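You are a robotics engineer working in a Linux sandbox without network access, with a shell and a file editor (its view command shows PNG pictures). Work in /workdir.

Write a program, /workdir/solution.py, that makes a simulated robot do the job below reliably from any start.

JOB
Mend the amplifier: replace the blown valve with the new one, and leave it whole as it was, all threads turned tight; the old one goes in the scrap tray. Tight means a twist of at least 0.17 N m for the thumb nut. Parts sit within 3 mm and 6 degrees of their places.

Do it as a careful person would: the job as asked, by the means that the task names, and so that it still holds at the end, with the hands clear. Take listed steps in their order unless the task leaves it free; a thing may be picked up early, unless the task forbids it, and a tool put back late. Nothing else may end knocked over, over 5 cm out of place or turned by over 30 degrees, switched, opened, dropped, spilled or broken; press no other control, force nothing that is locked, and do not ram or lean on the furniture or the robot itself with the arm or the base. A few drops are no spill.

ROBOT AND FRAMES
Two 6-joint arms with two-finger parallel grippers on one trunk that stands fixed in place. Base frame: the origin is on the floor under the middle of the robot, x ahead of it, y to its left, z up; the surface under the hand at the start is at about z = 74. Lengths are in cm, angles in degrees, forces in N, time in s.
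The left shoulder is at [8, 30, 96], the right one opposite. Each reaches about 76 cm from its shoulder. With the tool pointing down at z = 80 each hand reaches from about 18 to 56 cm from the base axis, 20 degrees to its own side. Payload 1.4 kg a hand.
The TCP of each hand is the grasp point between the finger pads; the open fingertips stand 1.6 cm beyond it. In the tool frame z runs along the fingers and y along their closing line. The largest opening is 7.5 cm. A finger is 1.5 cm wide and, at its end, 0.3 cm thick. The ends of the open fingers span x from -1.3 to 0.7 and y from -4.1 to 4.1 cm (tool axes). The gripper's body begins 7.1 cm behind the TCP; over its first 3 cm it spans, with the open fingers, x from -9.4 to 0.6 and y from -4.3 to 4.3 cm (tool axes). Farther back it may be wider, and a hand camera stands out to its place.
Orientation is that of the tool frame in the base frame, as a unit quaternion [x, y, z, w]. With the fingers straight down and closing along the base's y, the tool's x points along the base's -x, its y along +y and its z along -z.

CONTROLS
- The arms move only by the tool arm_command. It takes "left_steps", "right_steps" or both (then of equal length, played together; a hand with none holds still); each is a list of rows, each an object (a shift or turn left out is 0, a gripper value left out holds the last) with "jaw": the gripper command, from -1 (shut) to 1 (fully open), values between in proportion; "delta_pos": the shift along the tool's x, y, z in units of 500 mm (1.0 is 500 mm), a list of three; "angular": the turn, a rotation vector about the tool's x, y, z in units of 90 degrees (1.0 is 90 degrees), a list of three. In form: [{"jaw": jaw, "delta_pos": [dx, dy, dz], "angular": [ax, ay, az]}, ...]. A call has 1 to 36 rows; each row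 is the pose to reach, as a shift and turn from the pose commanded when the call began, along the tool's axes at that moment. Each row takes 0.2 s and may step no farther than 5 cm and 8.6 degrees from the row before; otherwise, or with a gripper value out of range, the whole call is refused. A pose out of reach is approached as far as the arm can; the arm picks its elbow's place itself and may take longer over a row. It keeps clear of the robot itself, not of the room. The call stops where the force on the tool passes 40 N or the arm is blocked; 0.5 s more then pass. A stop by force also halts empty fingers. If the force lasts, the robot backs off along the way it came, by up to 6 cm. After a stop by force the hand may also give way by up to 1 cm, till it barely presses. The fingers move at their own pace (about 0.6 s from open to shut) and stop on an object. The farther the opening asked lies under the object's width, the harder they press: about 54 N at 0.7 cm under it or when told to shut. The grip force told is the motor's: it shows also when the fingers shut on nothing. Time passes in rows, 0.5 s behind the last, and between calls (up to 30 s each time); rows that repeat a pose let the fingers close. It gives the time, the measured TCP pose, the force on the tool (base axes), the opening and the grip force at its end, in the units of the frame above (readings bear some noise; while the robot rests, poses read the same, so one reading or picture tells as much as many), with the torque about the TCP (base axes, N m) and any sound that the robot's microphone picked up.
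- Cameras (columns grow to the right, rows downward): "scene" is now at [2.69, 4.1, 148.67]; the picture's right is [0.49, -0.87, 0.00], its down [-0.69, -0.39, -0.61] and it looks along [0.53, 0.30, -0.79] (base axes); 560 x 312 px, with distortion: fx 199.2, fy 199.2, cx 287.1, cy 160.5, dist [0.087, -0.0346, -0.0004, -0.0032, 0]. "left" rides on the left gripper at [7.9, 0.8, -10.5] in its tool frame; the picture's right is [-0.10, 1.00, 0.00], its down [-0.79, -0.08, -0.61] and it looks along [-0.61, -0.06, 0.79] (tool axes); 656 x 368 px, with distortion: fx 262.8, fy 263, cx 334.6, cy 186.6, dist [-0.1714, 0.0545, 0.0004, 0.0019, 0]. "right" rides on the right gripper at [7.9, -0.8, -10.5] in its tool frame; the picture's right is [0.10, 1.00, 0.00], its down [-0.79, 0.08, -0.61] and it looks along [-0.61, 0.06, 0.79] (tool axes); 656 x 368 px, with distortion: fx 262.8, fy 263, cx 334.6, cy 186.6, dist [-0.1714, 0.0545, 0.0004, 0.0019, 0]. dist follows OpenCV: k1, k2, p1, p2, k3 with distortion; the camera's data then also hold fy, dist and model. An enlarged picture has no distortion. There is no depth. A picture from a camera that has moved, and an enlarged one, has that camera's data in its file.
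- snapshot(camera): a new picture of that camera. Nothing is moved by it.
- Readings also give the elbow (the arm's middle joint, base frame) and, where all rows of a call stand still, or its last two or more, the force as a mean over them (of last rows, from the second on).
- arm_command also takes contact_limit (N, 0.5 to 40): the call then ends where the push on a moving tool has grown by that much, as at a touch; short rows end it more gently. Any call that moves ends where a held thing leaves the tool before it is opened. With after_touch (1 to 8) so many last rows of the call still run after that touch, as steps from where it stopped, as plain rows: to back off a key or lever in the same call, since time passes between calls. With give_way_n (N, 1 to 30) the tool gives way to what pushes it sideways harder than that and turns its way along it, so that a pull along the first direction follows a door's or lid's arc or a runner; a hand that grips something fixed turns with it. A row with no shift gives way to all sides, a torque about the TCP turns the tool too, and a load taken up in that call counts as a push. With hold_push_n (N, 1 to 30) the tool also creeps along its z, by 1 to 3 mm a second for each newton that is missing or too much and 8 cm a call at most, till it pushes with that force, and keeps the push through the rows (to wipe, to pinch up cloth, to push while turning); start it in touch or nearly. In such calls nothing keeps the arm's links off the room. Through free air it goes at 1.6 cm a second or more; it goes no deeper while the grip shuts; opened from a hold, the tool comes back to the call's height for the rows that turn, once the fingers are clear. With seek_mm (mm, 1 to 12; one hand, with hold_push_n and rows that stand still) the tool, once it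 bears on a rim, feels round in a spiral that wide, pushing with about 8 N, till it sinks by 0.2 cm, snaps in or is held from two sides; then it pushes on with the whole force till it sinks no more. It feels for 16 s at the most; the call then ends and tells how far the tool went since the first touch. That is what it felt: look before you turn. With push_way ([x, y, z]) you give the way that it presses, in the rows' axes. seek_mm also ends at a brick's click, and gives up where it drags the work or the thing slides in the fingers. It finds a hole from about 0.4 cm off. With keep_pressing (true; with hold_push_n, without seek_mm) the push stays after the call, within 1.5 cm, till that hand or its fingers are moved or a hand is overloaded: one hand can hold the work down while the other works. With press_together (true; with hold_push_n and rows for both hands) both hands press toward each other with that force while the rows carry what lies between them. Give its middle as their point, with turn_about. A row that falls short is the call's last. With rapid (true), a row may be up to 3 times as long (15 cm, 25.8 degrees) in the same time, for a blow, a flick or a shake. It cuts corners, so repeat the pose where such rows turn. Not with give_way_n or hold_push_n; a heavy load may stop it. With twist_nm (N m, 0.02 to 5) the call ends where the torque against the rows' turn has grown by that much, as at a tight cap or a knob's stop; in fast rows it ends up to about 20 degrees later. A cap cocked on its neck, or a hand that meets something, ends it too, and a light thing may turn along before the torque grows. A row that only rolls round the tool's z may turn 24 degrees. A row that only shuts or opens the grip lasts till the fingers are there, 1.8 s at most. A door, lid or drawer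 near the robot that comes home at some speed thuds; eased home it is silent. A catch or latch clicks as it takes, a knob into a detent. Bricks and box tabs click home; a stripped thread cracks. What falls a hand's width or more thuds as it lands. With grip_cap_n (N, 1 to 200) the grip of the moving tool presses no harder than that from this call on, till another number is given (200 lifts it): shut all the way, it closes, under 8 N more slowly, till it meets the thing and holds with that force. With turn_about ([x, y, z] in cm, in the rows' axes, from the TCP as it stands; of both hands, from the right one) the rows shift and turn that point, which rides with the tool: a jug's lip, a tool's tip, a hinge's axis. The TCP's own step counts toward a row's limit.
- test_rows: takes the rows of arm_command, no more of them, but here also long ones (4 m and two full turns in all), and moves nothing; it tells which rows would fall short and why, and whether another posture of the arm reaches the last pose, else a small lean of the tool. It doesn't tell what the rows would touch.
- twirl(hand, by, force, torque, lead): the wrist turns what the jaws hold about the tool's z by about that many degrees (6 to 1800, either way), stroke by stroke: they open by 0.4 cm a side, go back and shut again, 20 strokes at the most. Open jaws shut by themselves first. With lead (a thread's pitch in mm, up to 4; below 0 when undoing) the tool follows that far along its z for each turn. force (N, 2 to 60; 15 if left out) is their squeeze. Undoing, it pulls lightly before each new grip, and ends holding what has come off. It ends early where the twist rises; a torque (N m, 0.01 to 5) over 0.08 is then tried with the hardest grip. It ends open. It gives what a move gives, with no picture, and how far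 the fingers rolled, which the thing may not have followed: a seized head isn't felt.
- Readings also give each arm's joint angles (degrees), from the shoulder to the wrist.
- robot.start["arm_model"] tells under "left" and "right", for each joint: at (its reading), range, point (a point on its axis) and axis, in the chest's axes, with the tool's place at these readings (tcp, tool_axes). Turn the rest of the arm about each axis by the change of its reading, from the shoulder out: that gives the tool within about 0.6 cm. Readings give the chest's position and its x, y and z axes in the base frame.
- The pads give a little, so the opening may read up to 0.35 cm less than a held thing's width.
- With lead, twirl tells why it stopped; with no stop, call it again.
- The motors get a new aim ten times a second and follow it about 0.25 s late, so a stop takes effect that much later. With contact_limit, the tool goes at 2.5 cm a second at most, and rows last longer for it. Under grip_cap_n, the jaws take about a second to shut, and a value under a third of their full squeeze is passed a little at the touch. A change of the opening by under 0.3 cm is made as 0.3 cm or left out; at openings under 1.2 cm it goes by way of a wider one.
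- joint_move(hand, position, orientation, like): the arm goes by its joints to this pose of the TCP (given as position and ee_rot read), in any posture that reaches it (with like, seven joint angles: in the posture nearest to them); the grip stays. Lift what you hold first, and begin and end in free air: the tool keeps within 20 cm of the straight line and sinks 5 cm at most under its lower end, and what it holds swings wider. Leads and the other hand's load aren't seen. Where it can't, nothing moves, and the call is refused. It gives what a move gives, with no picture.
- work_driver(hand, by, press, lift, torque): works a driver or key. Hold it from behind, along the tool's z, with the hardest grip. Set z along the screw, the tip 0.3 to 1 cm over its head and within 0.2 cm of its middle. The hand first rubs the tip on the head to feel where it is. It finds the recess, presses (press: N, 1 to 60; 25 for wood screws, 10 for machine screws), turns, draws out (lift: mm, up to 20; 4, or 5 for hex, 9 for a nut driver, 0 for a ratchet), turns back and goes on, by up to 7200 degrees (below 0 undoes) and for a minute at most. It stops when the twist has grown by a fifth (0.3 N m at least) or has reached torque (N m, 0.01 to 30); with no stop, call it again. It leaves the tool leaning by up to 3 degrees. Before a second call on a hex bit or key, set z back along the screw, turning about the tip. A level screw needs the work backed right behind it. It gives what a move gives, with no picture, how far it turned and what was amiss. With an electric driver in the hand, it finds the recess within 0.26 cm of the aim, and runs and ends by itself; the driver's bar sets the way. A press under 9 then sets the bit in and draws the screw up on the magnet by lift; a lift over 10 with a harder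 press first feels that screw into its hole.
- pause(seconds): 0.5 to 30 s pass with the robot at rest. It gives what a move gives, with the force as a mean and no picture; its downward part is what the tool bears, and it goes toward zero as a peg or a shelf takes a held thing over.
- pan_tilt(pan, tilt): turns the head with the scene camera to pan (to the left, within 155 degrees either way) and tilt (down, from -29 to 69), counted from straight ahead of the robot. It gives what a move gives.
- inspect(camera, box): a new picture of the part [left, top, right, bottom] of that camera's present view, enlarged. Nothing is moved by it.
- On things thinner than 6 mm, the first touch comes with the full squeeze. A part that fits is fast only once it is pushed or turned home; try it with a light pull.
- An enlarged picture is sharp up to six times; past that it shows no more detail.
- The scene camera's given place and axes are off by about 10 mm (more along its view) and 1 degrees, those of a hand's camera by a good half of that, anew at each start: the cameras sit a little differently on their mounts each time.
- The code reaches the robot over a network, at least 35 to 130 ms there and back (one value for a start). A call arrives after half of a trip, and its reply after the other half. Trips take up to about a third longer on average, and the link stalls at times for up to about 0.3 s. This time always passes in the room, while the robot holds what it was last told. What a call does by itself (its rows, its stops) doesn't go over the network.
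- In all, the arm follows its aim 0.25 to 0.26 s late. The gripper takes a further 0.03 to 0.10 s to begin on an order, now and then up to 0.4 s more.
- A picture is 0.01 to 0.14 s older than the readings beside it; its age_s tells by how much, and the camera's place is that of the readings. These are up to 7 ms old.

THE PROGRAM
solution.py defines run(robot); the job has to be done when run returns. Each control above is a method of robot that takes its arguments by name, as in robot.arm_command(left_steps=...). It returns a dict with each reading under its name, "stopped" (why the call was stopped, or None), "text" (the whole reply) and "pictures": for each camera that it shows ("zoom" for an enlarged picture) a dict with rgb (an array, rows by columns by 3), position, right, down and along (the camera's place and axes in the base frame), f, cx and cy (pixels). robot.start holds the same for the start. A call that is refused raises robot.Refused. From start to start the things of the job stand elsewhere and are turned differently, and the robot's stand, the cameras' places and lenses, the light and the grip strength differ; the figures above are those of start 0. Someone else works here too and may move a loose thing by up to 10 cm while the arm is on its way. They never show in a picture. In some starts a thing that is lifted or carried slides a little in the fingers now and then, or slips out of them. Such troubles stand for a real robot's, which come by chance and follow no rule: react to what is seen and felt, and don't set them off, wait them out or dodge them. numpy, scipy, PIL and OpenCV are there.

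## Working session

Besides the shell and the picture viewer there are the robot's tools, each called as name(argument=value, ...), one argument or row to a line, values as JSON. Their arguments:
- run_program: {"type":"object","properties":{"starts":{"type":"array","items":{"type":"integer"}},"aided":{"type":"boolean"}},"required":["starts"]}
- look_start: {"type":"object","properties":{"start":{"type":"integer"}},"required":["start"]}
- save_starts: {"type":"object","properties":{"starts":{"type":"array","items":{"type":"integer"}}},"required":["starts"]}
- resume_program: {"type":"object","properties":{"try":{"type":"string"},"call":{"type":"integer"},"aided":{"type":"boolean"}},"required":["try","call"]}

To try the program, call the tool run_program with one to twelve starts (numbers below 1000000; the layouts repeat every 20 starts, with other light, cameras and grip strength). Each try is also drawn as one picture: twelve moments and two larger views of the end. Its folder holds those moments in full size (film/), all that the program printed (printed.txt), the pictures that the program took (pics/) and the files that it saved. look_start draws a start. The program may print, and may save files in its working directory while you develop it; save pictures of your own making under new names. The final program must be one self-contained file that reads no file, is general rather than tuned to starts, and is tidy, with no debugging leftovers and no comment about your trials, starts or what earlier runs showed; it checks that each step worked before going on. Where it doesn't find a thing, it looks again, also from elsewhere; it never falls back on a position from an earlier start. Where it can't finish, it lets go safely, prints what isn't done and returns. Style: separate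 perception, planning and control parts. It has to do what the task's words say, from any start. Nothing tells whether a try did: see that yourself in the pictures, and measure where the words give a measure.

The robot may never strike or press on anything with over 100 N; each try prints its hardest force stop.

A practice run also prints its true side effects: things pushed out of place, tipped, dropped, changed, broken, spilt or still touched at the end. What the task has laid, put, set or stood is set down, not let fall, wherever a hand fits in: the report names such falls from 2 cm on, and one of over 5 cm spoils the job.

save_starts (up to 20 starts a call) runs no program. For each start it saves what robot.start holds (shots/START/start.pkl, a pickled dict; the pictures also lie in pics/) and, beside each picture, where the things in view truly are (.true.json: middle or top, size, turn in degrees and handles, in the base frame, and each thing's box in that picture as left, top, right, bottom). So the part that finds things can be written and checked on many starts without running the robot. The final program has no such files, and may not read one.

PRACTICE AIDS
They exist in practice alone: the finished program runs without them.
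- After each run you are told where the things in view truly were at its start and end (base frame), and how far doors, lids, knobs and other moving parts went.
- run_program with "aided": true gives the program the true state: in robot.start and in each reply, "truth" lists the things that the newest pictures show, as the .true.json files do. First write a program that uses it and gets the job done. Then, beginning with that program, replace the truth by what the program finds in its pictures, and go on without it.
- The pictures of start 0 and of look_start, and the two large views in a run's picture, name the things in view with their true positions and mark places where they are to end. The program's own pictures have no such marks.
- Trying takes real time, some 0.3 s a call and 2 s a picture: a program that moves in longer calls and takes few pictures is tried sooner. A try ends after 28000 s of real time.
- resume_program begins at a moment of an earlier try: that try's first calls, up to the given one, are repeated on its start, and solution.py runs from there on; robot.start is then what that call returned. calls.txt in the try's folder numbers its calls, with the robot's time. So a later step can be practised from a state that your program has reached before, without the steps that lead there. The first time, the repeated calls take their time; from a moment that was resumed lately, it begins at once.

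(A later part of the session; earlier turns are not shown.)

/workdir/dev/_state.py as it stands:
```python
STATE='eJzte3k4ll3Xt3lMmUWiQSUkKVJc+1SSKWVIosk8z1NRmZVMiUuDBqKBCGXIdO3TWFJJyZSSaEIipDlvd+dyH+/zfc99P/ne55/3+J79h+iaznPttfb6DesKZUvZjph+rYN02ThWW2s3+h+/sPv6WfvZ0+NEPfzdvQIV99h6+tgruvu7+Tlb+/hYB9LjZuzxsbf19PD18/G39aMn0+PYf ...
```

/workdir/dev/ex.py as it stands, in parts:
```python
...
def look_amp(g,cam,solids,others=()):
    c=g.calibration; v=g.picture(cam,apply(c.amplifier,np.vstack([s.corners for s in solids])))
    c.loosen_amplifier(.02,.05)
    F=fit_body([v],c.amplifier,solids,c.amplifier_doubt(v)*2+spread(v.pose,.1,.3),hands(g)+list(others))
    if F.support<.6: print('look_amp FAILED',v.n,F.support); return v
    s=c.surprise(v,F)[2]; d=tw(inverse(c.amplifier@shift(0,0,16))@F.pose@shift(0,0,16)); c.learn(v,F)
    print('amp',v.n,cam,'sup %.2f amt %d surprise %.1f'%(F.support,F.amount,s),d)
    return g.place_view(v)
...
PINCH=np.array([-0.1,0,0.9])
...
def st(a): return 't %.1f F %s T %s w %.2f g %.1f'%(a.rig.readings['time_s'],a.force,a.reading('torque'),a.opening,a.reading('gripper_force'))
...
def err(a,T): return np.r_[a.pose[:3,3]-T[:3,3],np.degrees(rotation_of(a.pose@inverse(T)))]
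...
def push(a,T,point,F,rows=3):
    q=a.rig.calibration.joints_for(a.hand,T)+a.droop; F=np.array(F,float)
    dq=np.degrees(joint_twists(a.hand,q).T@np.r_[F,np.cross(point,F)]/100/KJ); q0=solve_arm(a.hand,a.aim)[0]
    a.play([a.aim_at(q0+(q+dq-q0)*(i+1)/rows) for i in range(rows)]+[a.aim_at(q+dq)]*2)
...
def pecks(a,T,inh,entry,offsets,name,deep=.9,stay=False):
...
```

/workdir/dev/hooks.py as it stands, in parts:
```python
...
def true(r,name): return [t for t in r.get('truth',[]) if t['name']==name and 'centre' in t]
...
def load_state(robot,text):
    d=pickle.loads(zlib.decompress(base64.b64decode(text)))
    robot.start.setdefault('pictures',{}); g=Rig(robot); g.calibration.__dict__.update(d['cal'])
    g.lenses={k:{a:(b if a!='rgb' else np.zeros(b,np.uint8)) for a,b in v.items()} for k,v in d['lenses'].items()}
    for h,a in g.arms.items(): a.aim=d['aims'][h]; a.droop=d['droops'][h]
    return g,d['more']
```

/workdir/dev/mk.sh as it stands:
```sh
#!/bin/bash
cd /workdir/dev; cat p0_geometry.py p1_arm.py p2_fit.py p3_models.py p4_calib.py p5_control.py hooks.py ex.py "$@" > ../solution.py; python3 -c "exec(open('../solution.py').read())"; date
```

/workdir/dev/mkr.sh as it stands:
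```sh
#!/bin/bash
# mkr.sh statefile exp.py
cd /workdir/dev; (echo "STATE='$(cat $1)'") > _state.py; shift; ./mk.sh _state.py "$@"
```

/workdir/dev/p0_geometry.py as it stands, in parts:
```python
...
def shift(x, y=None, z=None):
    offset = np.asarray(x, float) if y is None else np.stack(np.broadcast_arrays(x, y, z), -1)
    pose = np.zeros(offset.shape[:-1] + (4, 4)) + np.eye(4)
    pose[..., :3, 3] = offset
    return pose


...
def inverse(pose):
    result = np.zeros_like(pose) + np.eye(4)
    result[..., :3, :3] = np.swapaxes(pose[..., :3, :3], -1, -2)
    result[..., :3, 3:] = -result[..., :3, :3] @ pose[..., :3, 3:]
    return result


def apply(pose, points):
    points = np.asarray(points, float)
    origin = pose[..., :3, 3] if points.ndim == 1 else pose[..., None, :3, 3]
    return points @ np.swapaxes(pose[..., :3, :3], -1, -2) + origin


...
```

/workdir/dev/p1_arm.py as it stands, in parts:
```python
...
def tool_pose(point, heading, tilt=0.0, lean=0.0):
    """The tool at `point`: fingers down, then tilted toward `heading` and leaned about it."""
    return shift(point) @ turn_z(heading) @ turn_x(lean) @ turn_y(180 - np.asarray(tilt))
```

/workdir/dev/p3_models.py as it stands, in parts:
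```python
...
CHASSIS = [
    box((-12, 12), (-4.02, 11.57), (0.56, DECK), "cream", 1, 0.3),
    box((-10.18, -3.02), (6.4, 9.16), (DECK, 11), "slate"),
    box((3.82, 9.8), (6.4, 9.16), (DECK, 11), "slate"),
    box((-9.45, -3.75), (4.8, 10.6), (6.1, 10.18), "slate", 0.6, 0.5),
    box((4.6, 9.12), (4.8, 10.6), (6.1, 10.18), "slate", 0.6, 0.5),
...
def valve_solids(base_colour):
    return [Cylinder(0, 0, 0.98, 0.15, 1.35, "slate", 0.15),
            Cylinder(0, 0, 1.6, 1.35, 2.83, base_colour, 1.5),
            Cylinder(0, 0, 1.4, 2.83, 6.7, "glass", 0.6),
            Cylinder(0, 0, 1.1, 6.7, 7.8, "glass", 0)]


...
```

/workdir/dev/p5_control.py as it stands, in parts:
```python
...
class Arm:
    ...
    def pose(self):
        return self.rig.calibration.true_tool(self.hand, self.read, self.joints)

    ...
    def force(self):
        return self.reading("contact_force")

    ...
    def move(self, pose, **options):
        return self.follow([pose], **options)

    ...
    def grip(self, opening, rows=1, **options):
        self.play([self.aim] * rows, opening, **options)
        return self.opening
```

```bash
cd /workdir/dev; cat hooks.py ex.py
```

```text
# ---- development hooks ----
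import pickle,time,traceback
np.set_printoptions(precision=2,suppress=True,linewidth=170)
LOG=[]; VIEWS=[]
_call=Rig.call
def _logged(self,name,**k):
    r=_call(self,name,**k)
    LOG.append((name,k,{a:b for a,b in r.items() if a!='pictures'}))
    self.ncall=len(LOG)
    if r.get('stopped'): print('   [%d] stopped: %s'%(len(LOG),r['stopped']))
    if 'out of reach' in r.get('text',''): print('   [%d] OUT OF REACH'%len(LOG),[l for l in r['text'].split('\n') if 'out of reach' in l][0][50:200])
    for a in r:
        if 'sound' in a or 'heard' in a or 'microphone' in a: print('   [%d]'%len(LOG),a,r[a])
    return r
Rig.call=_logged
_pic=Rig.picture
def _logpic(self,camera,*a,**k):
    v=_pic(self,camera,*a,**k); v.n=len(LOG)
    VIEWS.append(dict(n=len(LOG),rgb=v.rgb.astype(np.uint8),f=v.f,centre=v.centre,pose=v.pose.copy(),reported=v.reported,camera=camera,joints=v.joints,
        tools={h:a.pose for h,a in self.arms.items()},openings={h:a.opening for h,a in self.arms.items()},amp=self.calibration.amplifier,mount=dict(self.calibration.mount),truth=LOG[-1][2].get('truth')))
    return v
Rig.picture=_logpic
def tw(T):
    t=to_twist(T); return np.r_[t[:3],np.degrees(t[3:])]
def true(r,name): return [t for t in r.get('truth',[]) if t['name']==name and 'centre' in t]
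def dump(): pickle.dump((LOG,VIEWS),open('log.pkl','wb'))
def extra(r): return [l for l in r['text'].split('\n') if not l.startswith(('left_','right_','chest','head','time_s','left joints','right joints'))]
def run(robot):
    try: experiment(robot)
    except Exception: traceback.print_exc(file=__import__('sys').stdout)
    dump()
import base64,copy,zlib
def save_state(g,name,**more):
    d=dict(cal=g.calibration.__dict__,aims={h:a.aim for h,a in g.arms.items()},droops={h:a.droop for h,a in g.arms.items()},more=more,
           lenses={k:{a:(b if a!='rgb' else b.shape) for a,b in v.items()} for k,v in g.lenses.items()})
    open('state_%s.txt'%name,'w').write(base64.b64encode(zlib.compress(pickle.dumps(d))).decode()); print('STATE',name,'at call',len(LOG))
def load_state(robot,text):
    d=pickle.loads(zlib.decompress(base64.b64decode(text)))
    robot.start.setdefault('pictures',{}); g=Rig(robot); g.calibration.__dict__.update(d['cal'])
    g.lenses={k:{a:(b if a!='rgb' else np.zeros(b,np.uint8)) for a,b in v.items()} for k,v in d['lenses'].items()}
    for h,a in g.arms.items(): a.aim=d['aims'][h]; a.droop=d['droops'][h]
    return g,d['more']
def calib_fingers(g,h):
    v=g.picture(h,apply(g.arms[h].pose,[[1,-6,-4],[1,6,-4],[0,0,3]])); v.pose=CAMERA_MOUNT[h]
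    F=fit_body([v],np.eye(4),finger_solids(g.arms[h].opening),spread(v.pose,(.4,.4,.7),.4),spacing=4)
    g.calibration.mount[h]=inverse(F.pose)@CAMERA_MOUNT[h]
    print('mount',h,round(F.support,2),tw(inverse(CAMERA_MOUNT[h])@g.calibration.mount[h]))
def placed(solids,T):
    out=[]
    for s in solids:
        if isinstance(s,Hull): out.append(Hull(apply(T,s.corners),s.colour,s.weight,s.bevel,s.creases))
        else: out.append(Cylinder(s.centre[0]+T[0,3],s.centre[1]+T[1,3],s.radius,s.z0+T[2,3],s.z1+T[2,3],s.colour,s.weight))
    return out
CAGED=CHASSIS+placed(CAGE,shift(0,0,DECK))+placed(SHIELD,shift(0,0,DECK))
FULL=CAGED+placed(NUT,shift(STUD_X,0,16))+placed(NUT,shift(-STUD_X,0,16))
def hands(g): return [(a.pose,finger_solids(a.opening)) for a in g.arms.values()]
def look_amp(g,cam,solids,others=()):
    c=g.calibration; v=g.picture(cam,apply(c.amplifier,np.vstack([s.corners for s in solids])))
    c.loosen_amplifier(.02,.05)
    F=fit_body([v],c.amplifier,solids,c.amplifier_doubt(v)*2+spread(v.pose,.1,.3),hands(g)+list(others))
    if F.support<.6: print('look_amp FAILED',v.n,F.support); return v
    s=c.surprise(v,F)[2]; d=tw(inverse(c.amplifier@shift(0,0,16))@F.pose@shift(0,0,16)); c.learn(v,F)
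    print('amp',v.n,cam,'sup %.2f amt %d surprise %.1f'%(F.support,F.amount,s),d)
    return g.place_view(v)
def look_part(g,cam,pose,solids,cov,others=(),name=''):
    v=g.picture(cam,apply(pose,np.vstack([s.corners for s in solids])),margin=20)
    F=fit_body([v],pose,solids,cov,hands(g)+list(others),spacing=5); F.view=v
    print(name,v.n,'sup %.2f amt %d'%(F.support,F.amount),'moved',tw(inverse(pose)@F.pose))
    return F
def begin(robot,h='left'):
    g=Rig(robot); a=g.arms[h]; c=g.calibration
    cage=true(robot.start,'guard cage')[0]; c.place_amplifier(shift(cage['centre'])@turn_z(cage['yaw']),.2,.5)
    a.move(shift(0,0,11)@a.pose); calib_fingers(g,h)
    yaw=cage['yaw']+90
    for p,hd,t in (((0,3,26),0,20),((-3,2,25),-50,30),((3,2,25),40,30)):
        a.move(tool_pose(apply(c.amplifier,p),yaw+hd,t)); look_amp(g,h,FULL)
    print('errors',c.joint_errors(h),c.state[c.BASE[h]])
    return g,a,c,yaw
PINCH=np.array([-0.1,0,0.9])
def nut_grip(foot,heading,tilt,clear=0.25):
    t=np.radians(tilt); low=max(z*np.cos(t)+x*np.sin(t) for x,z in ((.72,1.37),(-.48,1.55)))
    up=clear+low-(PINCH[2]*np.cos(t)+PINCH[0]*np.sin(t))
    return tool_pose(np.asarray(foot)+[0,0,up],heading,tilt)@shift(-PINCH)
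def stroke_range(c,h,foot,tilt):
    h0=bearing(foot-arm_base(h)); hs=h0+np.arange(-130,131,5)
    ok=np.array([min(c.margin(h,nut_grip(foot+[0,0,z],x,tilt)) for z in (0,1.5))>3 for x in hs])
    lab,n=ndimage.label(ok)
    if not n: return None
    k=np.argmax(np.bincount(lab)[1:])+1; r=hs[lab==k]; return r[0],r[-1]
def nuts(g): return [(t['centre'],t['yaw'],t['tilt']) for t in true(g.readings,'thumb nut')]
def st(a): return 't %.1f F %s T %s w %.2f g %.1f'%(a.rig.readings['time_s'],a.force,a.reading('torque'),a.opening,a.reading('gripper_force'))
def polar(h,T):
    p=T[:3,3]-arm_base(h); b=bearing(p); return np.array([np.hypot(*p[:2]),b,p[2]]),turn_z(-b)@shift(-T[:3,3])@T
def arc(h,A,B):
    (pa,ra),(pb,rb)=polar(h,A),polar(h,B); ja,jb=solve_arm(h,A)[0],solve_arm(h,B)[0]
    ra=ra@turn_z(-ja[5]); rb=rb@turn_z(-jb[5]); w=rotation_of(inverse(ra)@rb)
    n=int(max(gap(A,B)[0]/3,abs(ja[5]-jb[5])/7,gap(A,B)[1]/7))+1; out=[]
    for s in np.arange(1,n+1)/n:
        r,b,z=pa+(pb-pa)*s
        out.append(shift(arm_base(h))@turn_z(b)@shift(r,0,z)@ra@turn(w*s)@turn_z(ja[5]+(jb[5]-ja[5])*s))
    return out
def up(T,z): return shift(0,0,z)@T
def go(a,T,**k):
    P=arc(a.hand,a.pose,T); m=min(a.rig.calibration.margin(a.hand,p) for p in P)
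    if m<0: print('   margin',m)
    a.droop*=0
    return a.follow(P,step=4.8,**k)
def tr(g,name): return [(t['centre'],t['yaw'],t['tilt']) for t in true(g.readings,name)]
def err(a,T): return np.r_[a.pose[:3,3]-T[:3,3],np.degrees(rotation_of(a.pose@inverse(T)))]
def strokes(a,foot,lo,hi,tilt,n,z,sign=1):
    A=lambda z,x: a.aim_for(nut_grip(foot+[0,0,z],x,tilt))
    if sign<0: lo,hi=hi,lo
    k=int(np.ceil(abs(hi-lo)/24.5)); xs=np.linspace(lo,hi,k+1); dz=0.1*(hi-lo)/360
    for i in range(n):
        aims=[]; op=[]
        if i: aims+=[A(z,hi)]*2+[A(z,x) for x in xs[::-1][1:]]+[A(z,lo)]; op+=[3.6]*len(aims)
        aims+=[A(z,lo)]*2+[A(z+dz*j/k,x) for j,x in enumerate(xs)][1:]; z+=dz
        op+=[1.5]*(len(aims)-len(op)); a.play(aims,op,rapid=True)
    return z
def seek(a,push=15,mm=5,rows=3):
    way=(a.aim[:3,:3].T@-UP).tolist(); t=a.rig.readings['time_s']; z=a.pose[2,3]
    a.play([a.aim]*rows,hold_push_n=push,push_way=way,**(dict(seek_mm=mm) if mm else {}))
    print('  seek %.1fs dz %.2f'%(a.rig.readings['time_s']-t,a.pose[2,3]-z),st(a),[l for l in extra(LOG[-1][2]) if 'allow a turn' not in l])
KJ=np.array([80,80,80,10,10,10.])
def push(a,T,point,F,rows=3):
    q=a.rig.calibration.joints_for(a.hand,T)+a.droop; F=np.array(F,float)
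    dq=np.degrees(joint_twists(a.hand,q).T@np.r_[F,np.cross(point,F)]/100/KJ); q0=solve_arm(a.hand,a.aim)[0]
    a.play([a.aim_at(q0+(q+dq-q0)*(i+1)/rows) for i in range(rows)]+[a.aim_at(q+dq)]*2)
def dq(a): return a.joints-solve_arm(a.hand,a.aim)[0]
def pecks(a,T,inh,entry,offsets,name,deep=.9,stay=False):
    g=a.rig; c=g.calibration
    for i,(dx,dy) in enumerate(offsets):
        O=c.amplifier@shift(dx,dy,0)@inverse(c.amplifier)
        rel=lambda: (inverse(T(0)@inh)@a.pose@inh)[:3,3]@(T(0)@inh)[:3,:3].T@c.amplifier[:3,:3]-[0,0,entry]
        a.move(O@T(entry+1.5),step=1); a.move(O@T(entry+.3),step=.6,rest=1); p=rel()
        a.move(O@T(entry-deep),step=.3,rest=1); print(' peck',(dx,dy),'pre',p,'end',rel(),'Fz',a.force[2],tr(g,name))
        if stay and rel()[2]<-.3: return True
```

```bash
cd /workdir/dev; for f in e7 e8 e9 e10 e11 e12 st1 st3 st4 v1 dbg; do echo "### $f"; cat $f.py; done
```

```text
### e7
def experiment(robot):
    g,m=load_state(robot,STATE); h='left'; a=g.arms[h]; c=g.calibration; yaw=m['yaw']
    def handle(z=0): return tool_pose(apply(c.amplifier,(0,0,17.3+z)),yaw,30)@shift(-PINCH)
    go(a,handle(4),opening=6.3); look_amp(g,h,CAGED); a.move(handle(),step=1); look_amp(g,h,CAGED); a.settle(handle()); w=a.grip(0); print('grip',w,st(a)); g.picture(h)
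    if w<4: return
    save_state(g,'f',yaw=yaw)
    for z in (1,2.5,13.5):
        a.move(handle(z),step=.5 if z<3 else 2); print(z,st(a),err(a,handle(z)),tr(g,'guard cage')); g.picture(h)
    g.picture('scene',apply(c.amplifier,[[-12,-4,0],[12,4,30]]))
    P=tool_pose((52,41,74+17.3-5.4),-20,30)@shift(-PINCH)
    go(a,up(P,19)); a.move(up(P,1.5)); print(st(a),err(a,up(P,1.5)),tr(g,'guard cage')); a.move(up(P,-.3),step=.4); print(st(a),err(a,P),tr(g,'guard cage'))
    a.grip(7.5); a.move(up(P,12)); g.picture(h); print(tr(g,'guard cage'))
    S=CHASSIS+placed(SHIELD,shift(0,0,DECK))+placed(BAR,shift(0,0,14.2))
    for p,hd,t in (((-4,2,22),0,5),((0,3,22),0,30),((3,0,22),-80,10)):
        go(a,tool_pose(apply(c.amplifier,p),yaw+hd,t),opening=7.5); look_amp(g,h,S)
        g.picture(h,apply(c.amplifier,[[-8,-2,5],[8,2,17]]))
    save_state(g,'g',yaw=yaw)
    def bar(z=0): return nut_grip(apply(c.amplifier,(0,0,14.2+z)),yaw-90,15,0.1)
    go(a,bar(4),opening=3.5); a.move(bar(),step=1); look_amp(g,h,S); a.settle(bar()); w=a.grip(0,grip_cap_n=30); print('grip',w,st(a)); g.picture(h)
    if w<1.3: return
    for z in (1,4.5):
        a.move(bar(z),step=.5); print(z,st(a),err(a,bar(z)),tr(g,'keeper bar')); g.picture(h)
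    P=nut_grip(np.array([36.3,13,74]),yaw-90,15,0.1)
    go(a,up(P,19)); a.move(up(P,1.5)); a.move(up(P,-.1),step=.4); print(st(a),err(a,P),tr(g,'keeper bar'))
    a.grip(4); a.move(up(P,6)); g.picture(h); a.move(up(P,20)); print(tr(g,'keeper bar'))
    S=CHASSIS+placed(SHIELD,shift(0,0,DECK))
    for p,hd,t in (((0,2,21),0,3),):
        go(a,tool_pose(apply(c.amplifier,p),yaw+hd,t),opening=7.5); look_amp(g,h,S)
        g.picture(h,apply(c.amplifier,[[-8,-2,5],[8,2,17]]))
    def shield(z=0): return tool_pose(apply(c.amplifier,(0,0,12.7+z)),yaw,20)@shift(-PINCH)
    go(a,shield(4),opening=5.6); a.move(shield(),step=1); look_amp(g,h,S); a.settle(shield()); w=a.grip(0,grip_cap_n=30); print('grip',w,st(a)); g.picture(h)
    save_state(g,'h',yaw=yaw)
    if w<3: return
    for z in (1,5,13):
        a.move(shield(z),step=.5 if z<3 else 2); print(z,st(a),err(a,shield(z)),tr(g,'valve shield')); g.picture(h)
    P=tool_pose((44,32,74+12.7-5.4),0,20)@shift(-PINCH)
    go(a,up(P,19)); a.move(up(P,1.5)); a.move(up(P,-.2),step=.4); print(st(a),err(a,P),tr(g,'valve shield'))
    a.grip(6); a.move(up(P,8)); g.picture(h); a.move(up(P,16)); print(tr(g,'valve shield'))
    for p,hd,t in (((0,2,21),0,3),((0,2,20),0,35)):
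        go(a,tool_pose(apply(c.amplifier,p),yaw+hd,t),opening=7.5); look_amp(g,h,CHASSIS)
        g.picture(h,apply(c.amplifier,[[-8,-2,5],[8,2,17]]))
    print([t for t in g.readings['truth'] if 'valve' in t['name'] or 'socket' in t['name']])
    save_state(g,'i',yaw=yaw)
### e8
def experiment(robot):
    g,m=load_state(robot,STATE); h='left'; a=g.arms[h]; c=g.calibration; yaw=m['yaw']; b=g.arms['right']
    V=lambda: [(t['centre'],t['yaw'],t['tilt'],t['foot_top_z']) for t in true(g.readings,'blown valve')]
    def valve(z=0,hd=0): return tool_pose(apply(c.amplifier,(0,0,11+z)),yaw+hd,20)@shift(-PINCH)
    go(a,valve(5),opening=4.6); a.move(valve(),step=1); look_amp(g,h,CHASSIS); a.settle(valve()); w=a.grip(0,grip_cap_n=25); print('grip',w,st(a)); g.picture(h,apply(c.amplifier,[[-3,-3,5],[3,3,14]]))
    for z in (.5,1,1.5,2,2.5,3.5):
        a.move(valve(z),step=.5); print(z,st(a),err(a,valve(z)),V())
    g.picture(h,apply(c.amplifier,[[-3,-3,5],[3,3,17]])); g.picture(h,apply(c.amplifier,[[-2,-2,5],[2,2,10]]))
    a.move(valve(13),step=2); print(V()); g.picture(h,apply(c.amplifier,[[-2,-2,5],[2,2,7]]))
    save_state(g,'j',yaw=yaw)
    g.picture('scene',apply(c.amplifier,[[-2,-2,5],[2,2,7]]))
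    b.move(up(b.pose,10)); calib_fingers(g,'right')
    T=tool_pose((40,8,108),-50,55); go(a,T); vp=a.pose@inverse(valve())@c.amplifier@shift(0,0,5.5)
    print(V(),vp[:3,3],vp[:3,2])
    tip=vp[:3,3]
    for hd,t,d in ((100,65,(-1,-6,1)),(60,75,(-4,-5,-1)),(110,45,(0,-6,4))):
        T=tool_pose(tip+d,hd,t); print('m',c.margin('right',T))
        if c.margin('right',T)>1: go(b,T); g.picture('right',apply(vp,[[-2,-2,-1],[2,2,3]]))
    go(b,tool_pose((35,-30,100),0,20))
    go(a,tool_pose((38,35,100),0,20))
    for p,hd,t in (((1,-1,21),70,10),):
        T=tool_pose(apply(c.amplifier,p),hd,t); print('m',c.margin('right',T)); go(b,T); look_amp(g,'right',CHASSIS); g.picture('right',apply(c.amplifier,[[-2,-2,5],[2,2,7]]))
    go(b,tool_pose((35,-30,100),0,20))
    go(a,valve(13)); save_state(g,'k',yaw=yaw)
### e9
def experiment(robot):
    g,m=load_state(robot,STATE); h='left'; a=g.arms[h]; c=g.calibration; yaw=m['yaw']
    V=lambda: [(t['centre'],t['yaw'],t['tilt'],t['foot_top_z']) for t in true(g.readings,'blown valve')]
    def valve(z=0,dx=0,dy=0): return tool_pose(apply(c.amplifier,(dx,dy,11+z)),yaw,20)@shift(-PINCH)
    OLD=valve_solids('brown'); inh=inverse(valve())@c.amplifier@shift(0,0,5.5)
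    a.move(valve(3.5)); look_amp(g,h,CHASSIS,[(a.pose@inh,OLD)])
    pecks(a,valve,inh,1.35,[(0,0),(.1,0),(.2,0),(.3,0),(-.15,0),(-.3,0),(0,.15),(0,.3),(0,-.15),(0,-.3),(0,0)],'blown valve',.7)
    tip=apply(c.amplifier,(0,0,5.5))
    for F in (0,3,6,10,15,20,0):
        push(a,valve(),tip,(0,0,-F)); print('push',F,st(a),err(a,valve()),dq(a),V())
    a.move(valve(-2),step=.5,rest=2); print('plain',st(a),err(a,valve()),dq(a),V()); a.move(valve(),step=.5)
    a.grip(4.6); a.move(valve(9)); print(V())
    def fetch(name,solids,guess,grasp,w,lift=19):
        T=guess@grasp; go(a,up(T,lift),opening=w); a.move(up(T,4))
        for z in (4,0):
            v=g.picture(h,apply(guess,np.vstack([s.corners for s in solids])),margin=30)
            F=fit_body([v],guess,solids,c.camera_doubt(v)+spread(guess,(.5,.5,.05),(.1,.1,3 if name in('keeper bar','guard cage') else .01)),hands(g),spacing=5)
            print(name,'sup %.2f'%F.support,tw(inverse(guess)@F.pose),tr(g,name)); guess=F.pose; T=guess@grasp
            if z: a.move(T,step=1)
        a.settle(T,tries=3); print('grip',a.grip(0,grip_cap_n=40)); inh=inverse(a.pose)@guess; a.move(up(T,lift))
        F=look_part(g,h,a.pose@inh,solids,spread(a.pose@shift(PINCH),(.15,.1,.15),(.5,1,.5)),name='in hand'); return inverse(a.pose)@F.pose
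    def mate(name,solids,inh,seat,entry,S,top,F,offs):
        T=lambda z: c.amplifier@seat@shift(0,0,z)@inverse(inh)
        go(a,T(top)); look_amp(g,h,S,[(a.pose@inh,solids)]); a.settle(T(top),tries=2); a.droop*=0
        a.move(T(entry+.6),step=1); look_amp(g,h,S,[(a.pose@inh,solids)]); print('pre',err(a,T(entry+.6)),tr(g,name),c.amplifier[:3,3])
        g.picture(h)
        pecks(a,T,inh,entry,offs,name)
        if not pecks(a,T,inh,entry,[(0,0),(0,.15),(0,-.15),(.15,0),(-.15,0),(0,.3),(0,-.3)],name,stay=True): raise Trouble('no entry')
        a.move(T(-.3),step=.5); print('down',st(a),err(a,T(0)),tr(g,name))
        for f in F: push(a,T(0),(T(0)@inh)[:3,3],(0,0,-f)); print('push',f,st(a),err(a,T(0)),tr(g,name))
        return T
    S=CHASSIS+placed(OLD,shift(0,0,5.5))
    inh=fetch('valve shield',SHIELD,shift(44,32,74),tool_pose((0,0,7.3),0,20)@shift(-PINCH),5.6)
    T=mate('valve shield',SHIELD,inh,shift(0,0,DECK)@turn_z(90),7,S,13,(3,6,10,0),[]); a.grip(5.6); a.move(T(8)); S=CHASSIS+placed(SHIELD,shift(0,0,DECK)); print(tr(g,'valve shield'))
    save_state(g,'l',yaw=yaw)
    inh=fetch('keeper bar',BAR,shift(36.3,13,74)@turn_z(yaw-90),nut_grip(np.zeros(3),0,15,.1),3.5)
    O=[(.15,0),(.3,0),(-.15,0),(-.3,0),(0,.15),(0,.3),(0,-.15),(0,-.3)]
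    T=mate('keeper bar',BAR,inh,shift(0,0,14.2),3.1,S,5,(),O); a.grip(3.5); a.move(T(6)); S=S+placed(BAR,shift(0,0,14.2)); print(tr(g,'keeper bar'))
    save_state(g,'m',yaw=yaw)
    inh=fetch('guard cage',CAGE,shift(52,41,74)@turn_z(-110),tool_pose((0,0,11.9),90,30)@shift(-PINCH),6.3)
    T=mate('guard cage',CAGE,inh,shift(0,0,DECK),1.6,S,13.5,(),O); a.grip(6.3); a.move(T(6)); print(tr(g,'guard cage'))
    save_state(g,'n',yaw=yaw)
    inh=fetch('thumb nut',NUT,shift(38,31,74),nut_grip(np.zeros(3),60,15),3.6)
    T=mate('thumb nut',NUT,inh,shift(-STUD_X,0,16.6)@turn_z(90),.7,CAGED,4,(),O)
    save_state(g,'o',yaw=yaw,inh=inh)
### e10
def experiment(robot):
    g,m=load_state(robot,STATE); h='left'; a=g.arms[h]; c=g.calibration; yaw=m['yaw']
    foot=apply(c.amplifier,(-STUD_X,0,16)); tilt=15; lo,hi=-120,90; z=.6; a.droop*=0
    N=lambda: [(t['foot_top_z'],t['yaw'],t['tilt']) for t in true(g.readings,'thumb nut') if t['centre'][2]>85]
    A=lambda z,x: a.aim_for(nut_grip(foot+[0,0,z],x,tilt))
    xs=np.linspace(67,lo,9); a.play([A(z-.2,x) for x in xs],rapid=True); print(st(a),dq(a),N()); z-=.05
    xs=np.linspace(hi,lo,10)
    def stroke(z,cap,n=9,slow=False):
        aims=[A(z,lo)]*2+[A(z,x) for x in xs[::-1][1:]]+[A(z,hi)]; op=[3.4]*len(aims)
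        aims+=[A(z,hi)]*3+[A(z,x) for x in xs[1:n+1]]; op+=[0]*(len(aims)-len(op))
        a.play(aims,op,rapid=True,grip_cap_n=cap); print(cap,st(a),dq(a),N())
    for i in range(11):
        stroke(max(z,0),15); z-=.058
    save_state(g,'p',yaw=yaw)
    a.grip(3.4); a.follow([nut_grip(foot,x,tilt) for x in np.arange(lo,0,8)]); g.picture(h,foot+np.array([[-2,-2,0],[2,2,2]])); x=0
    for cap in (10,15,20,30,40,54):
        a.grip(3.4); a.move(nut_grip(foot,0,tilt)); a.grip(0,grip_cap_n=cap); print('cap',cap,st(a),dq(a),N())
        for x in (-2,-4,-7,-12,-25):
            a.move(nut_grip(foot,x,tilt),rest=2); print('  ',x,st(a),dq(a),N())
### e11
def experiment(robot):
    g=Rig(robot); c=g.calibration; t0=time.time()
    cage=true(robot.start,'guard cage')[0]; valve=None
    for h,a in g.arms.items():
        a.move(up(a.pose,12),step=4.5); calib_fingers(g,h)
        go(a,shift(arm_base(h))@turn_z(55*SIDE[h])@tool_pose((30,0,6),0,20))
    g.call('pan_tilt',pan=0.,tilt=57.); g.lenses['scene']=g.call('snapshot',camera='scene')['pictures']['scene']
    g.picture('scene'); valve=true(g.readings,'new valve')[0]
    for xs in ((15,48),(46,88)):
        for ys in ((-66,-2),(-6,58)):
            v=g.picture('scene',np.array([[x,y,74] for x in xs for y in ys]),margin=0)
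    g.picture('scene',np.array(valve['centre'])+np.array([[-3,-3,0],[3,3,0]]))
    g.picture('scene',np.array(cage['centre'])+np.array([[-8,-14,-12],[14,14,6]]))
    p=np.array(valve['centre']); h=min(HANDS,key=lambda h:np.linalg.norm((p-arm_base(h))[:2])); a=g.arms[h]
    d=p-arm_base(h); r=np.hypot(*d[:2])
    go(a,shift(arm_base(h))@turn_z(bearing(d))@tool_pose((np.clip(r-14,25,46),0,2),0,15))
    g.picture(h,p+np.array([[-8,-8,0],[8,8,0]]))
    print('time',t0%10000,time.time()%10000,g.readings['time_s'])
### e12
def experiment(robot):
    g=Rig(robot); c=g.calibration; a=g.arms['left']; b=g.arms['right']
    for h,x in g.arms.items():
        x.move(up(x.pose,12),step=4.5); calib_fingers(g,h)
    g.face((35,10,105))
    def shot(): 
        g.picture('scene',apply(a.pose,[[12,0,-10],[-12,0,-10],[0,0,3],[0,0,-34],[0,8,-10],[0,-8,-10]]))
    go(a,tool_pose((38,5,112),-45,80)); shot()
    go(a,tool_pose((38,5,112),-45,80)@turn_z(90)); shot()
    go(a,tool_pose((38,5,112),-45,80)@turn_z(-90)); shot()
    go(a,tool_pose((42,12,100),-20,10))
    go(b,tool_pose((30,-8,108),55,55)); g.picture('right')
    go(a,tool_pose((42,12,100),-20,10)@turn_z(90)); g.picture('right')
    go(a,tool_pose((42,12,100),-20,10)@turn_z(-90)); g.picture('right')
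    # how near may the hands come?
    go(b,tool_pose((30,-20,104),30,30))
    P=np.array([40,0,102.])
    for hl,tl,rl,hr,tr_,rr in ((-45,60,0,45,60,0),(-45,20,0,45,80,0),(-80,70,0,80,70,90)):
        A=tool_pose(P,hl,tl)@turn_z(rl); B=tool_pose(P,hr,tr_)@turn_z(rr)
        print('margins',c.margin('left',A),c.margin('right',B))
        go(a,A@shift(0,0,-2.5),opening=2.8); go(b,B@shift(0,0,-10),opening=4.6)
        for d in (6,4,3):
            b.move(B@shift(0,0,-d),step=1); print(d,st(b),err(b,B@shift(0,0,-d)),extra(LOG[-1][2])[:1])
        g.picture('scene',P+np.array([[-12,-12,-5],[12,12,12]])); b.move(B@shift(0,0,-12))
### st1
exec(open('v1.py').read().split("if __name__")[0])
exec('def placed'+open('ex.py').read().split('def placed')[1].split('def hands')[0])
def tray_solids(L=6.5,W=5,H=3,t=.4):
    return [box((-L,L),(-W,W),(0,.4),'blue',0)]+[box((-L,L),sorted((s*W,s*(W-t))),(0,H),'blue') for s in(-1,1)]+[box(sorted((s*L,s*(L-t))),(-W,W),(0,H),'blue') for s in(-1,1)]
STAND=[box((-5.2,5.2),(-2.5,2.5),(0,1.8),'wood')]
def T(t,z=74): return shift(t['centre'][0],t['centre'][1],z)@turn_z(t['yaw'])
def things(s):
    L,V=survey(s); d={}
    for _,_,r in L:
        for t in r.get('truth',[]):
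            if 'centre' in t: d[t['name']]=t
    return d
if __name__=='__main__':
  for s in range(21,41):
    d=things(s); print(s,[(n,d[n]['centre'][:2],d[n]['yaw']) if n in d else None for n in('valve stand','leaflet','new valve')])
  print(d['new valve'],d['leaflet'],[t for t in survey(40)[0][10][2]['truth'] if 'tray' in t['name']])
  ims=[]
  for s in (22,30,33,35,39,40):
    V=survey(s)[1]; xs,ys=np.meshgrid(np.arange(95,10,-.2),np.arange(60,-65,-.2),indexing='ij'); P=np.dstack([xs,ys,xs*0+74]); im=np.zeros(P.shape,np.float32)
    for v in V[2:7]:
        w=mkview(v); q=w.project(P)[0]; m=w.contains(q); im[m]=w.colours(q)[m]
    ims.append(label(np.ascontiguousarray(im[...,::-1].astype(np.uint8)),s))
  sheet(ims,3)
### st3
exec(open('st1.py').read().split("\nif __name__")[0])
S=pickle.load(open('survey.pkl','rb')); VAL=valve_solids('black'); LY=turn_z(np.arange(0,360,15))@shift(0,0,1.5)@turn_y(92)@shift(0,0,-4)
def bodies(s):
    d=things(s); B=[(S[s]['amp'],FULL),(T(d['scrap tray']),TRAY),(S[s]['valve'],VAL)]
    if 'valve stand' in d: B.append((T(d['valve stand']),STAND))
    return B
def tmap(s,hand=False):
    L,V=survey(s); M=TableMap(); w=mkview(V[2]); w.pose=S[s]['C']@w.pose; M.update(w,table_colour_in(w,table_grid((50,0),26,1).reshape(-1,3)),bodies(s),[(np.eye(4),TRUNK)]); return M,w
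def draw(M,w,t):
    im=(255*(w.colours(w.project(M.points)[0])/255)**.7)[...,::-1]
    im[M.bare]=im[M.bare]*.7+[0,70,0]; h=M.heights>0; im[h]=im[h]*.4+np.outer(np.clip(.3+M.heights[h]/30,0,1),[0,0,150])
    return label(np.ascontiguousarray(cv2.resize(im[::-1,::-1].clip(0,255).astype(np.uint8),None,fx=1.5,fy=1.5,interpolation=0)),t)
if __name__=='__main__':
  ims=[]
  for s in range(21,41):
    t=time.time(); M,w=tmap(s); ims.append(draw(M,w,s))
  print(time.time()-t); sheet(ims,4)
### st4
exec(open('st3.py').read().split("\nif __name__")[0]); exec(open('p4_calib.py').read())
cal=Calibration()
def clearance(hand,tools,opening,B,M):
    c,r=arm_balls(hand,solve_arm(hand,tools)[0],opening); P=c.reshape(-1,3)
    d=np.minimum(M.distance(P)+.3,P[:,2]-TABLE+np.tile(np.where(r<.6,.5,0),len(c)))
    for pose,solids in B:
        mid,rad=bounding_ball(solids); L=apply(inverse(pose),P); near=np.flatnonzero(np.linalg.norm(L-mid,axis=1)<rad+7)
        for s in solids: d[near]=np.minimum(d[near],s.distance(L[near]))
    return (d.reshape(len(c),-1)-r).min(1)
for s in range(21,41):
    M,w=tmap(s); B=bodies(s); B[0]=(B[0][0],CHASSIS); P=B.pop(2)[0]; P=shift(*apply(P,(0,0,4))[:2],75.5)@turn_z(bearing(P[:3,2]))@turn_y(92)@shift(0,0,-4)
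    z,al,sp=combinations((2.1,3.5,4.3,5.1,5.9),np.arange(-170,171,10),np.arange(-35,36,5)); sp=sp+np.where(al>0,0,180)
    G_=tool_pose(np.outer(z,UP),sp,al)@shift(.1,0,-.9); out=''
    for h in HANDS:
        t=time.time(); W=P@G_; m=cal.margin(h,W); k=np.flatnonzero(m>2)
        if not len(k): out+=' | %s none (%.0f)'%(h,m.max()); continue
        cl=np.min([clearance(h,W[k]@shift(0,0,-d),4.2,B,M) for d in (0,3)],0); sc=np.minimum(cl,.8)*10+np.minimum(m[k],20)*.2-np.abs(wrap(sp[k],180))*.05; j=sc.argmax(); i=k[j]
        out+=' | %s n %d ok %d: s %.1f al %d spin %d m %.0f cl %.2f'%(h,len(k),(cl>.3).sum(),z[i],al[i],wrap(sp[i],180),m[i],cl[j])
    print(s,out)
### v1
exec(open('ld.py').read())
def survey(s): return load('01[67]_start%d'%s if s!=30 else '017_start30')
def G(v,g=.7): return np.ascontiguousarray((255*(v['rgb'][...,::-1]/255)**g).astype(np.uint8))
def label(im,t): cv2.putText(im,str(t),(4,16),0,.55,(0,255,255),1); return im
if __name__=='__main__':
    k=int(sys.argv[1]); sc=float(sys.argv[3])
    sheet([label(cv2.resize(G(survey(s)[1][k]),None,fx=sc,fy=sc,interpolation=cv2.INTER_AREA),s) for s in range(21,41)],int(sys.argv[2]))
### dbg
import pickle,glob,os,sys,time
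np.set_printoptions(precision=2,suppress=True,linewidth=170)
def overlay(view,bodies,others=(),scale=2,gamma=0.6,spacing=4,crop=None,text=None,flip=False):
    im=(255*(np.clip(view.rgb,0,255)/255)**gamma).astype(np.uint8)[...,::-1]
    im=np.ascontiguousarray(cv2.resize(im,None,fx=scale,fy=scale,interpolation=cv2.INTER_CUBIC))
    for k,(p,s) in enumerate(bodies):
        e=Edges(view,p,s,list(others)+[b for j,b in enumerate(bodies) if j!=k],spacing)
        for q,sg in zip(e.pixels,e.signed):
            cv2.circle(im,tuple(np.rint(((q+.5)*scale-.5)*16).astype(int).tolist()),10,(0,255,0) if sg else (255,255,0),-1,cv2.LINE_AA,4)
    if crop is not None: im=np.ascontiguousarray(im[int(crop[1]*scale):int(crop[3]*scale),int(crop[0]*scale):int(crop[2]*scale)])
    if flip: im=np.ascontiguousarray(im[::-1,::-1])
    if text: cv2.putText(im,text,(4,16),0,0.55,(0,255,255),1)
    return im
def sheet(ims,cols=2,out='/workdir/pics/a.png'):
    h=max(i.shape[0] for i in ims); w=max(i.shape[1] for i in ims); o=[]
    for i in ims:
        c=np.zeros((h,w,3),np.uint8); c[:i.shape[0],:i.shape[1]]=i; o.append(c)
    while len(o)%cols: o.append(o[0]*0)
    cv2.imwrite(out,np.vstack([np.hstack(o[i:i+cols]) for i in range(0,len(o),cols)]))
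def tw(T):
    t=to_twist(T); return np.r_[t[:3],np.degrees(t[3:])]
def true(r,name): return [t for t in r.get('truth',[]) if t['name']==name and 'centre' in t]
def true_amp(r):
    c=true(r,'guard cage')[0]; a=true(r,'valve amplifier')[0]
    return shift(c['centre'][0],c['centre'][1],74)@turn_z(c['yaw'])
```

View /workdir/pics/a.png

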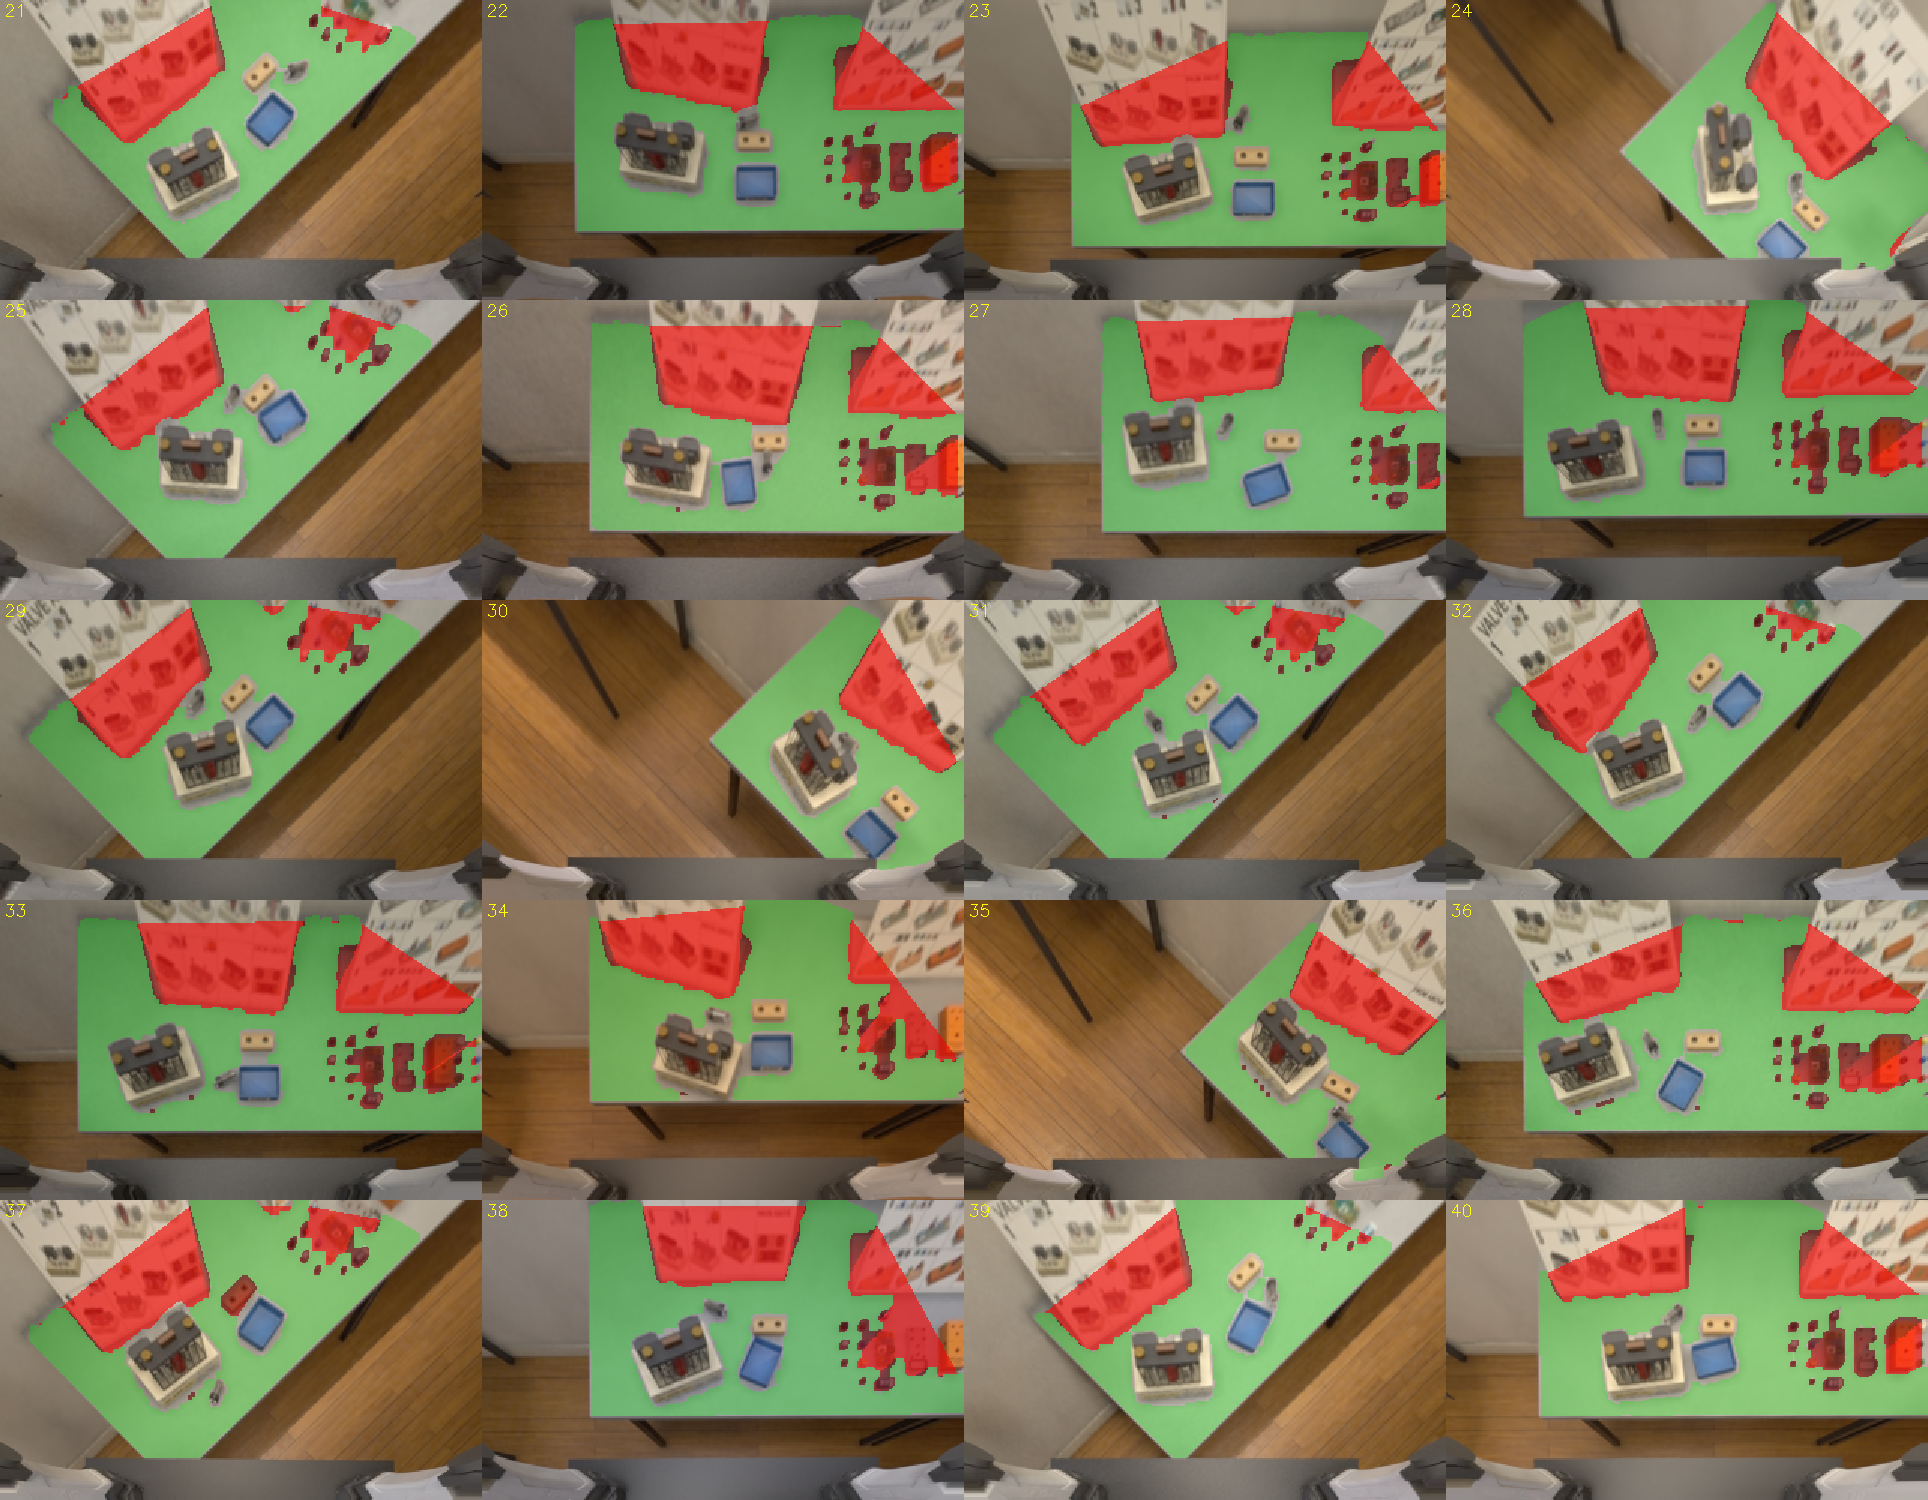

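View /workdir/start0/pics/000_scene.png

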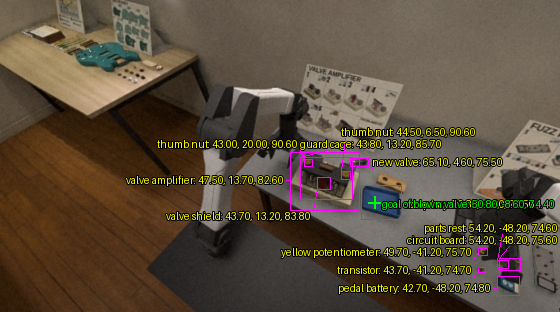

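```bash
cd /workdir/dev; sed -i 's/p3_models.py p4/p3_models.py p2b_search.py p4/' mk.sh
cat > e13.py <<'E'
def experiment(robot):
    g,m=load_state(robot,STATE); h='left'; a=g.arms[h]; c=g.calibration; yaw=m['yaw']
    V=lambda: [(t['centre'],t['tilt'],t['foot_top_z']) for t in true(g.readings,'blown valve')]
    def valve(z=0,dx=0,dy=0): return tool_pose(apply(c.amplifier,(dx,dy,11+z)),yaw,20)@shift(-PINCH)
    OLD=valve_solids('brown'); inh=inverse(valve())@c.amplifier@shift(0,0,5.5)
    a.move(valve(3.5)); look_amp(g,h,CHASSIS,[(a.pose@inh,OLD)])
    tip=apply(c.amplifier,(0,0,5.5))
    for Fs in ((0,5),(10,),(20,),(28,34)):
        pecks(a,valve,inh,1.35,[(0,0)],'blown valve',.7); a.grip(0,grip_cap_n=40)
        for F in Fs+(0,):
            push(a,valve(),tip,(0,0,-F)); print('push',F,st(a),err(a,valve())[:3],V())
        for F in (3,5,7,9,12):
            push(a,valve(),tip,(0,0,F)); print('  pull',F,'Fz %.1f'%a.force[2],err(a,valve())[2].round(2),V()[0][2])
            if err(a,valve())[2]>.7: break
E
./mkr.sh ../runs/012_start0/state_k.txt e13.py; grep -h "blown valve" ../runs/011_start0/printed.txt | head -3 | cut -c1-400
```

```text
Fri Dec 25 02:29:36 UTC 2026
[{'name': 'valve amplifier', 'centre': [47.5, 13.7, 82.6], 'size': [24.0, 15.6, 17.3], 'yaw': -83.0, 'tilt': 0, 'foot_top_z': [74.0, 91.3]}, {'name': 'new valve', 'centre': [65.1, 4.6, 75.5], 'size': [3.2, 3.2, 8.0], 'yaw': -152.0, 'tilt': 92, 'foot_top_z': [73.5, 77.5]}, {'name': 'valve shield', 'centre': [44.4, 31.6, 78.4], 'size': [4.1, 4.1, 8.8], 'yaw': -90.0, 'tilt': 0, 'foot_top_z': [74.0, 8
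```

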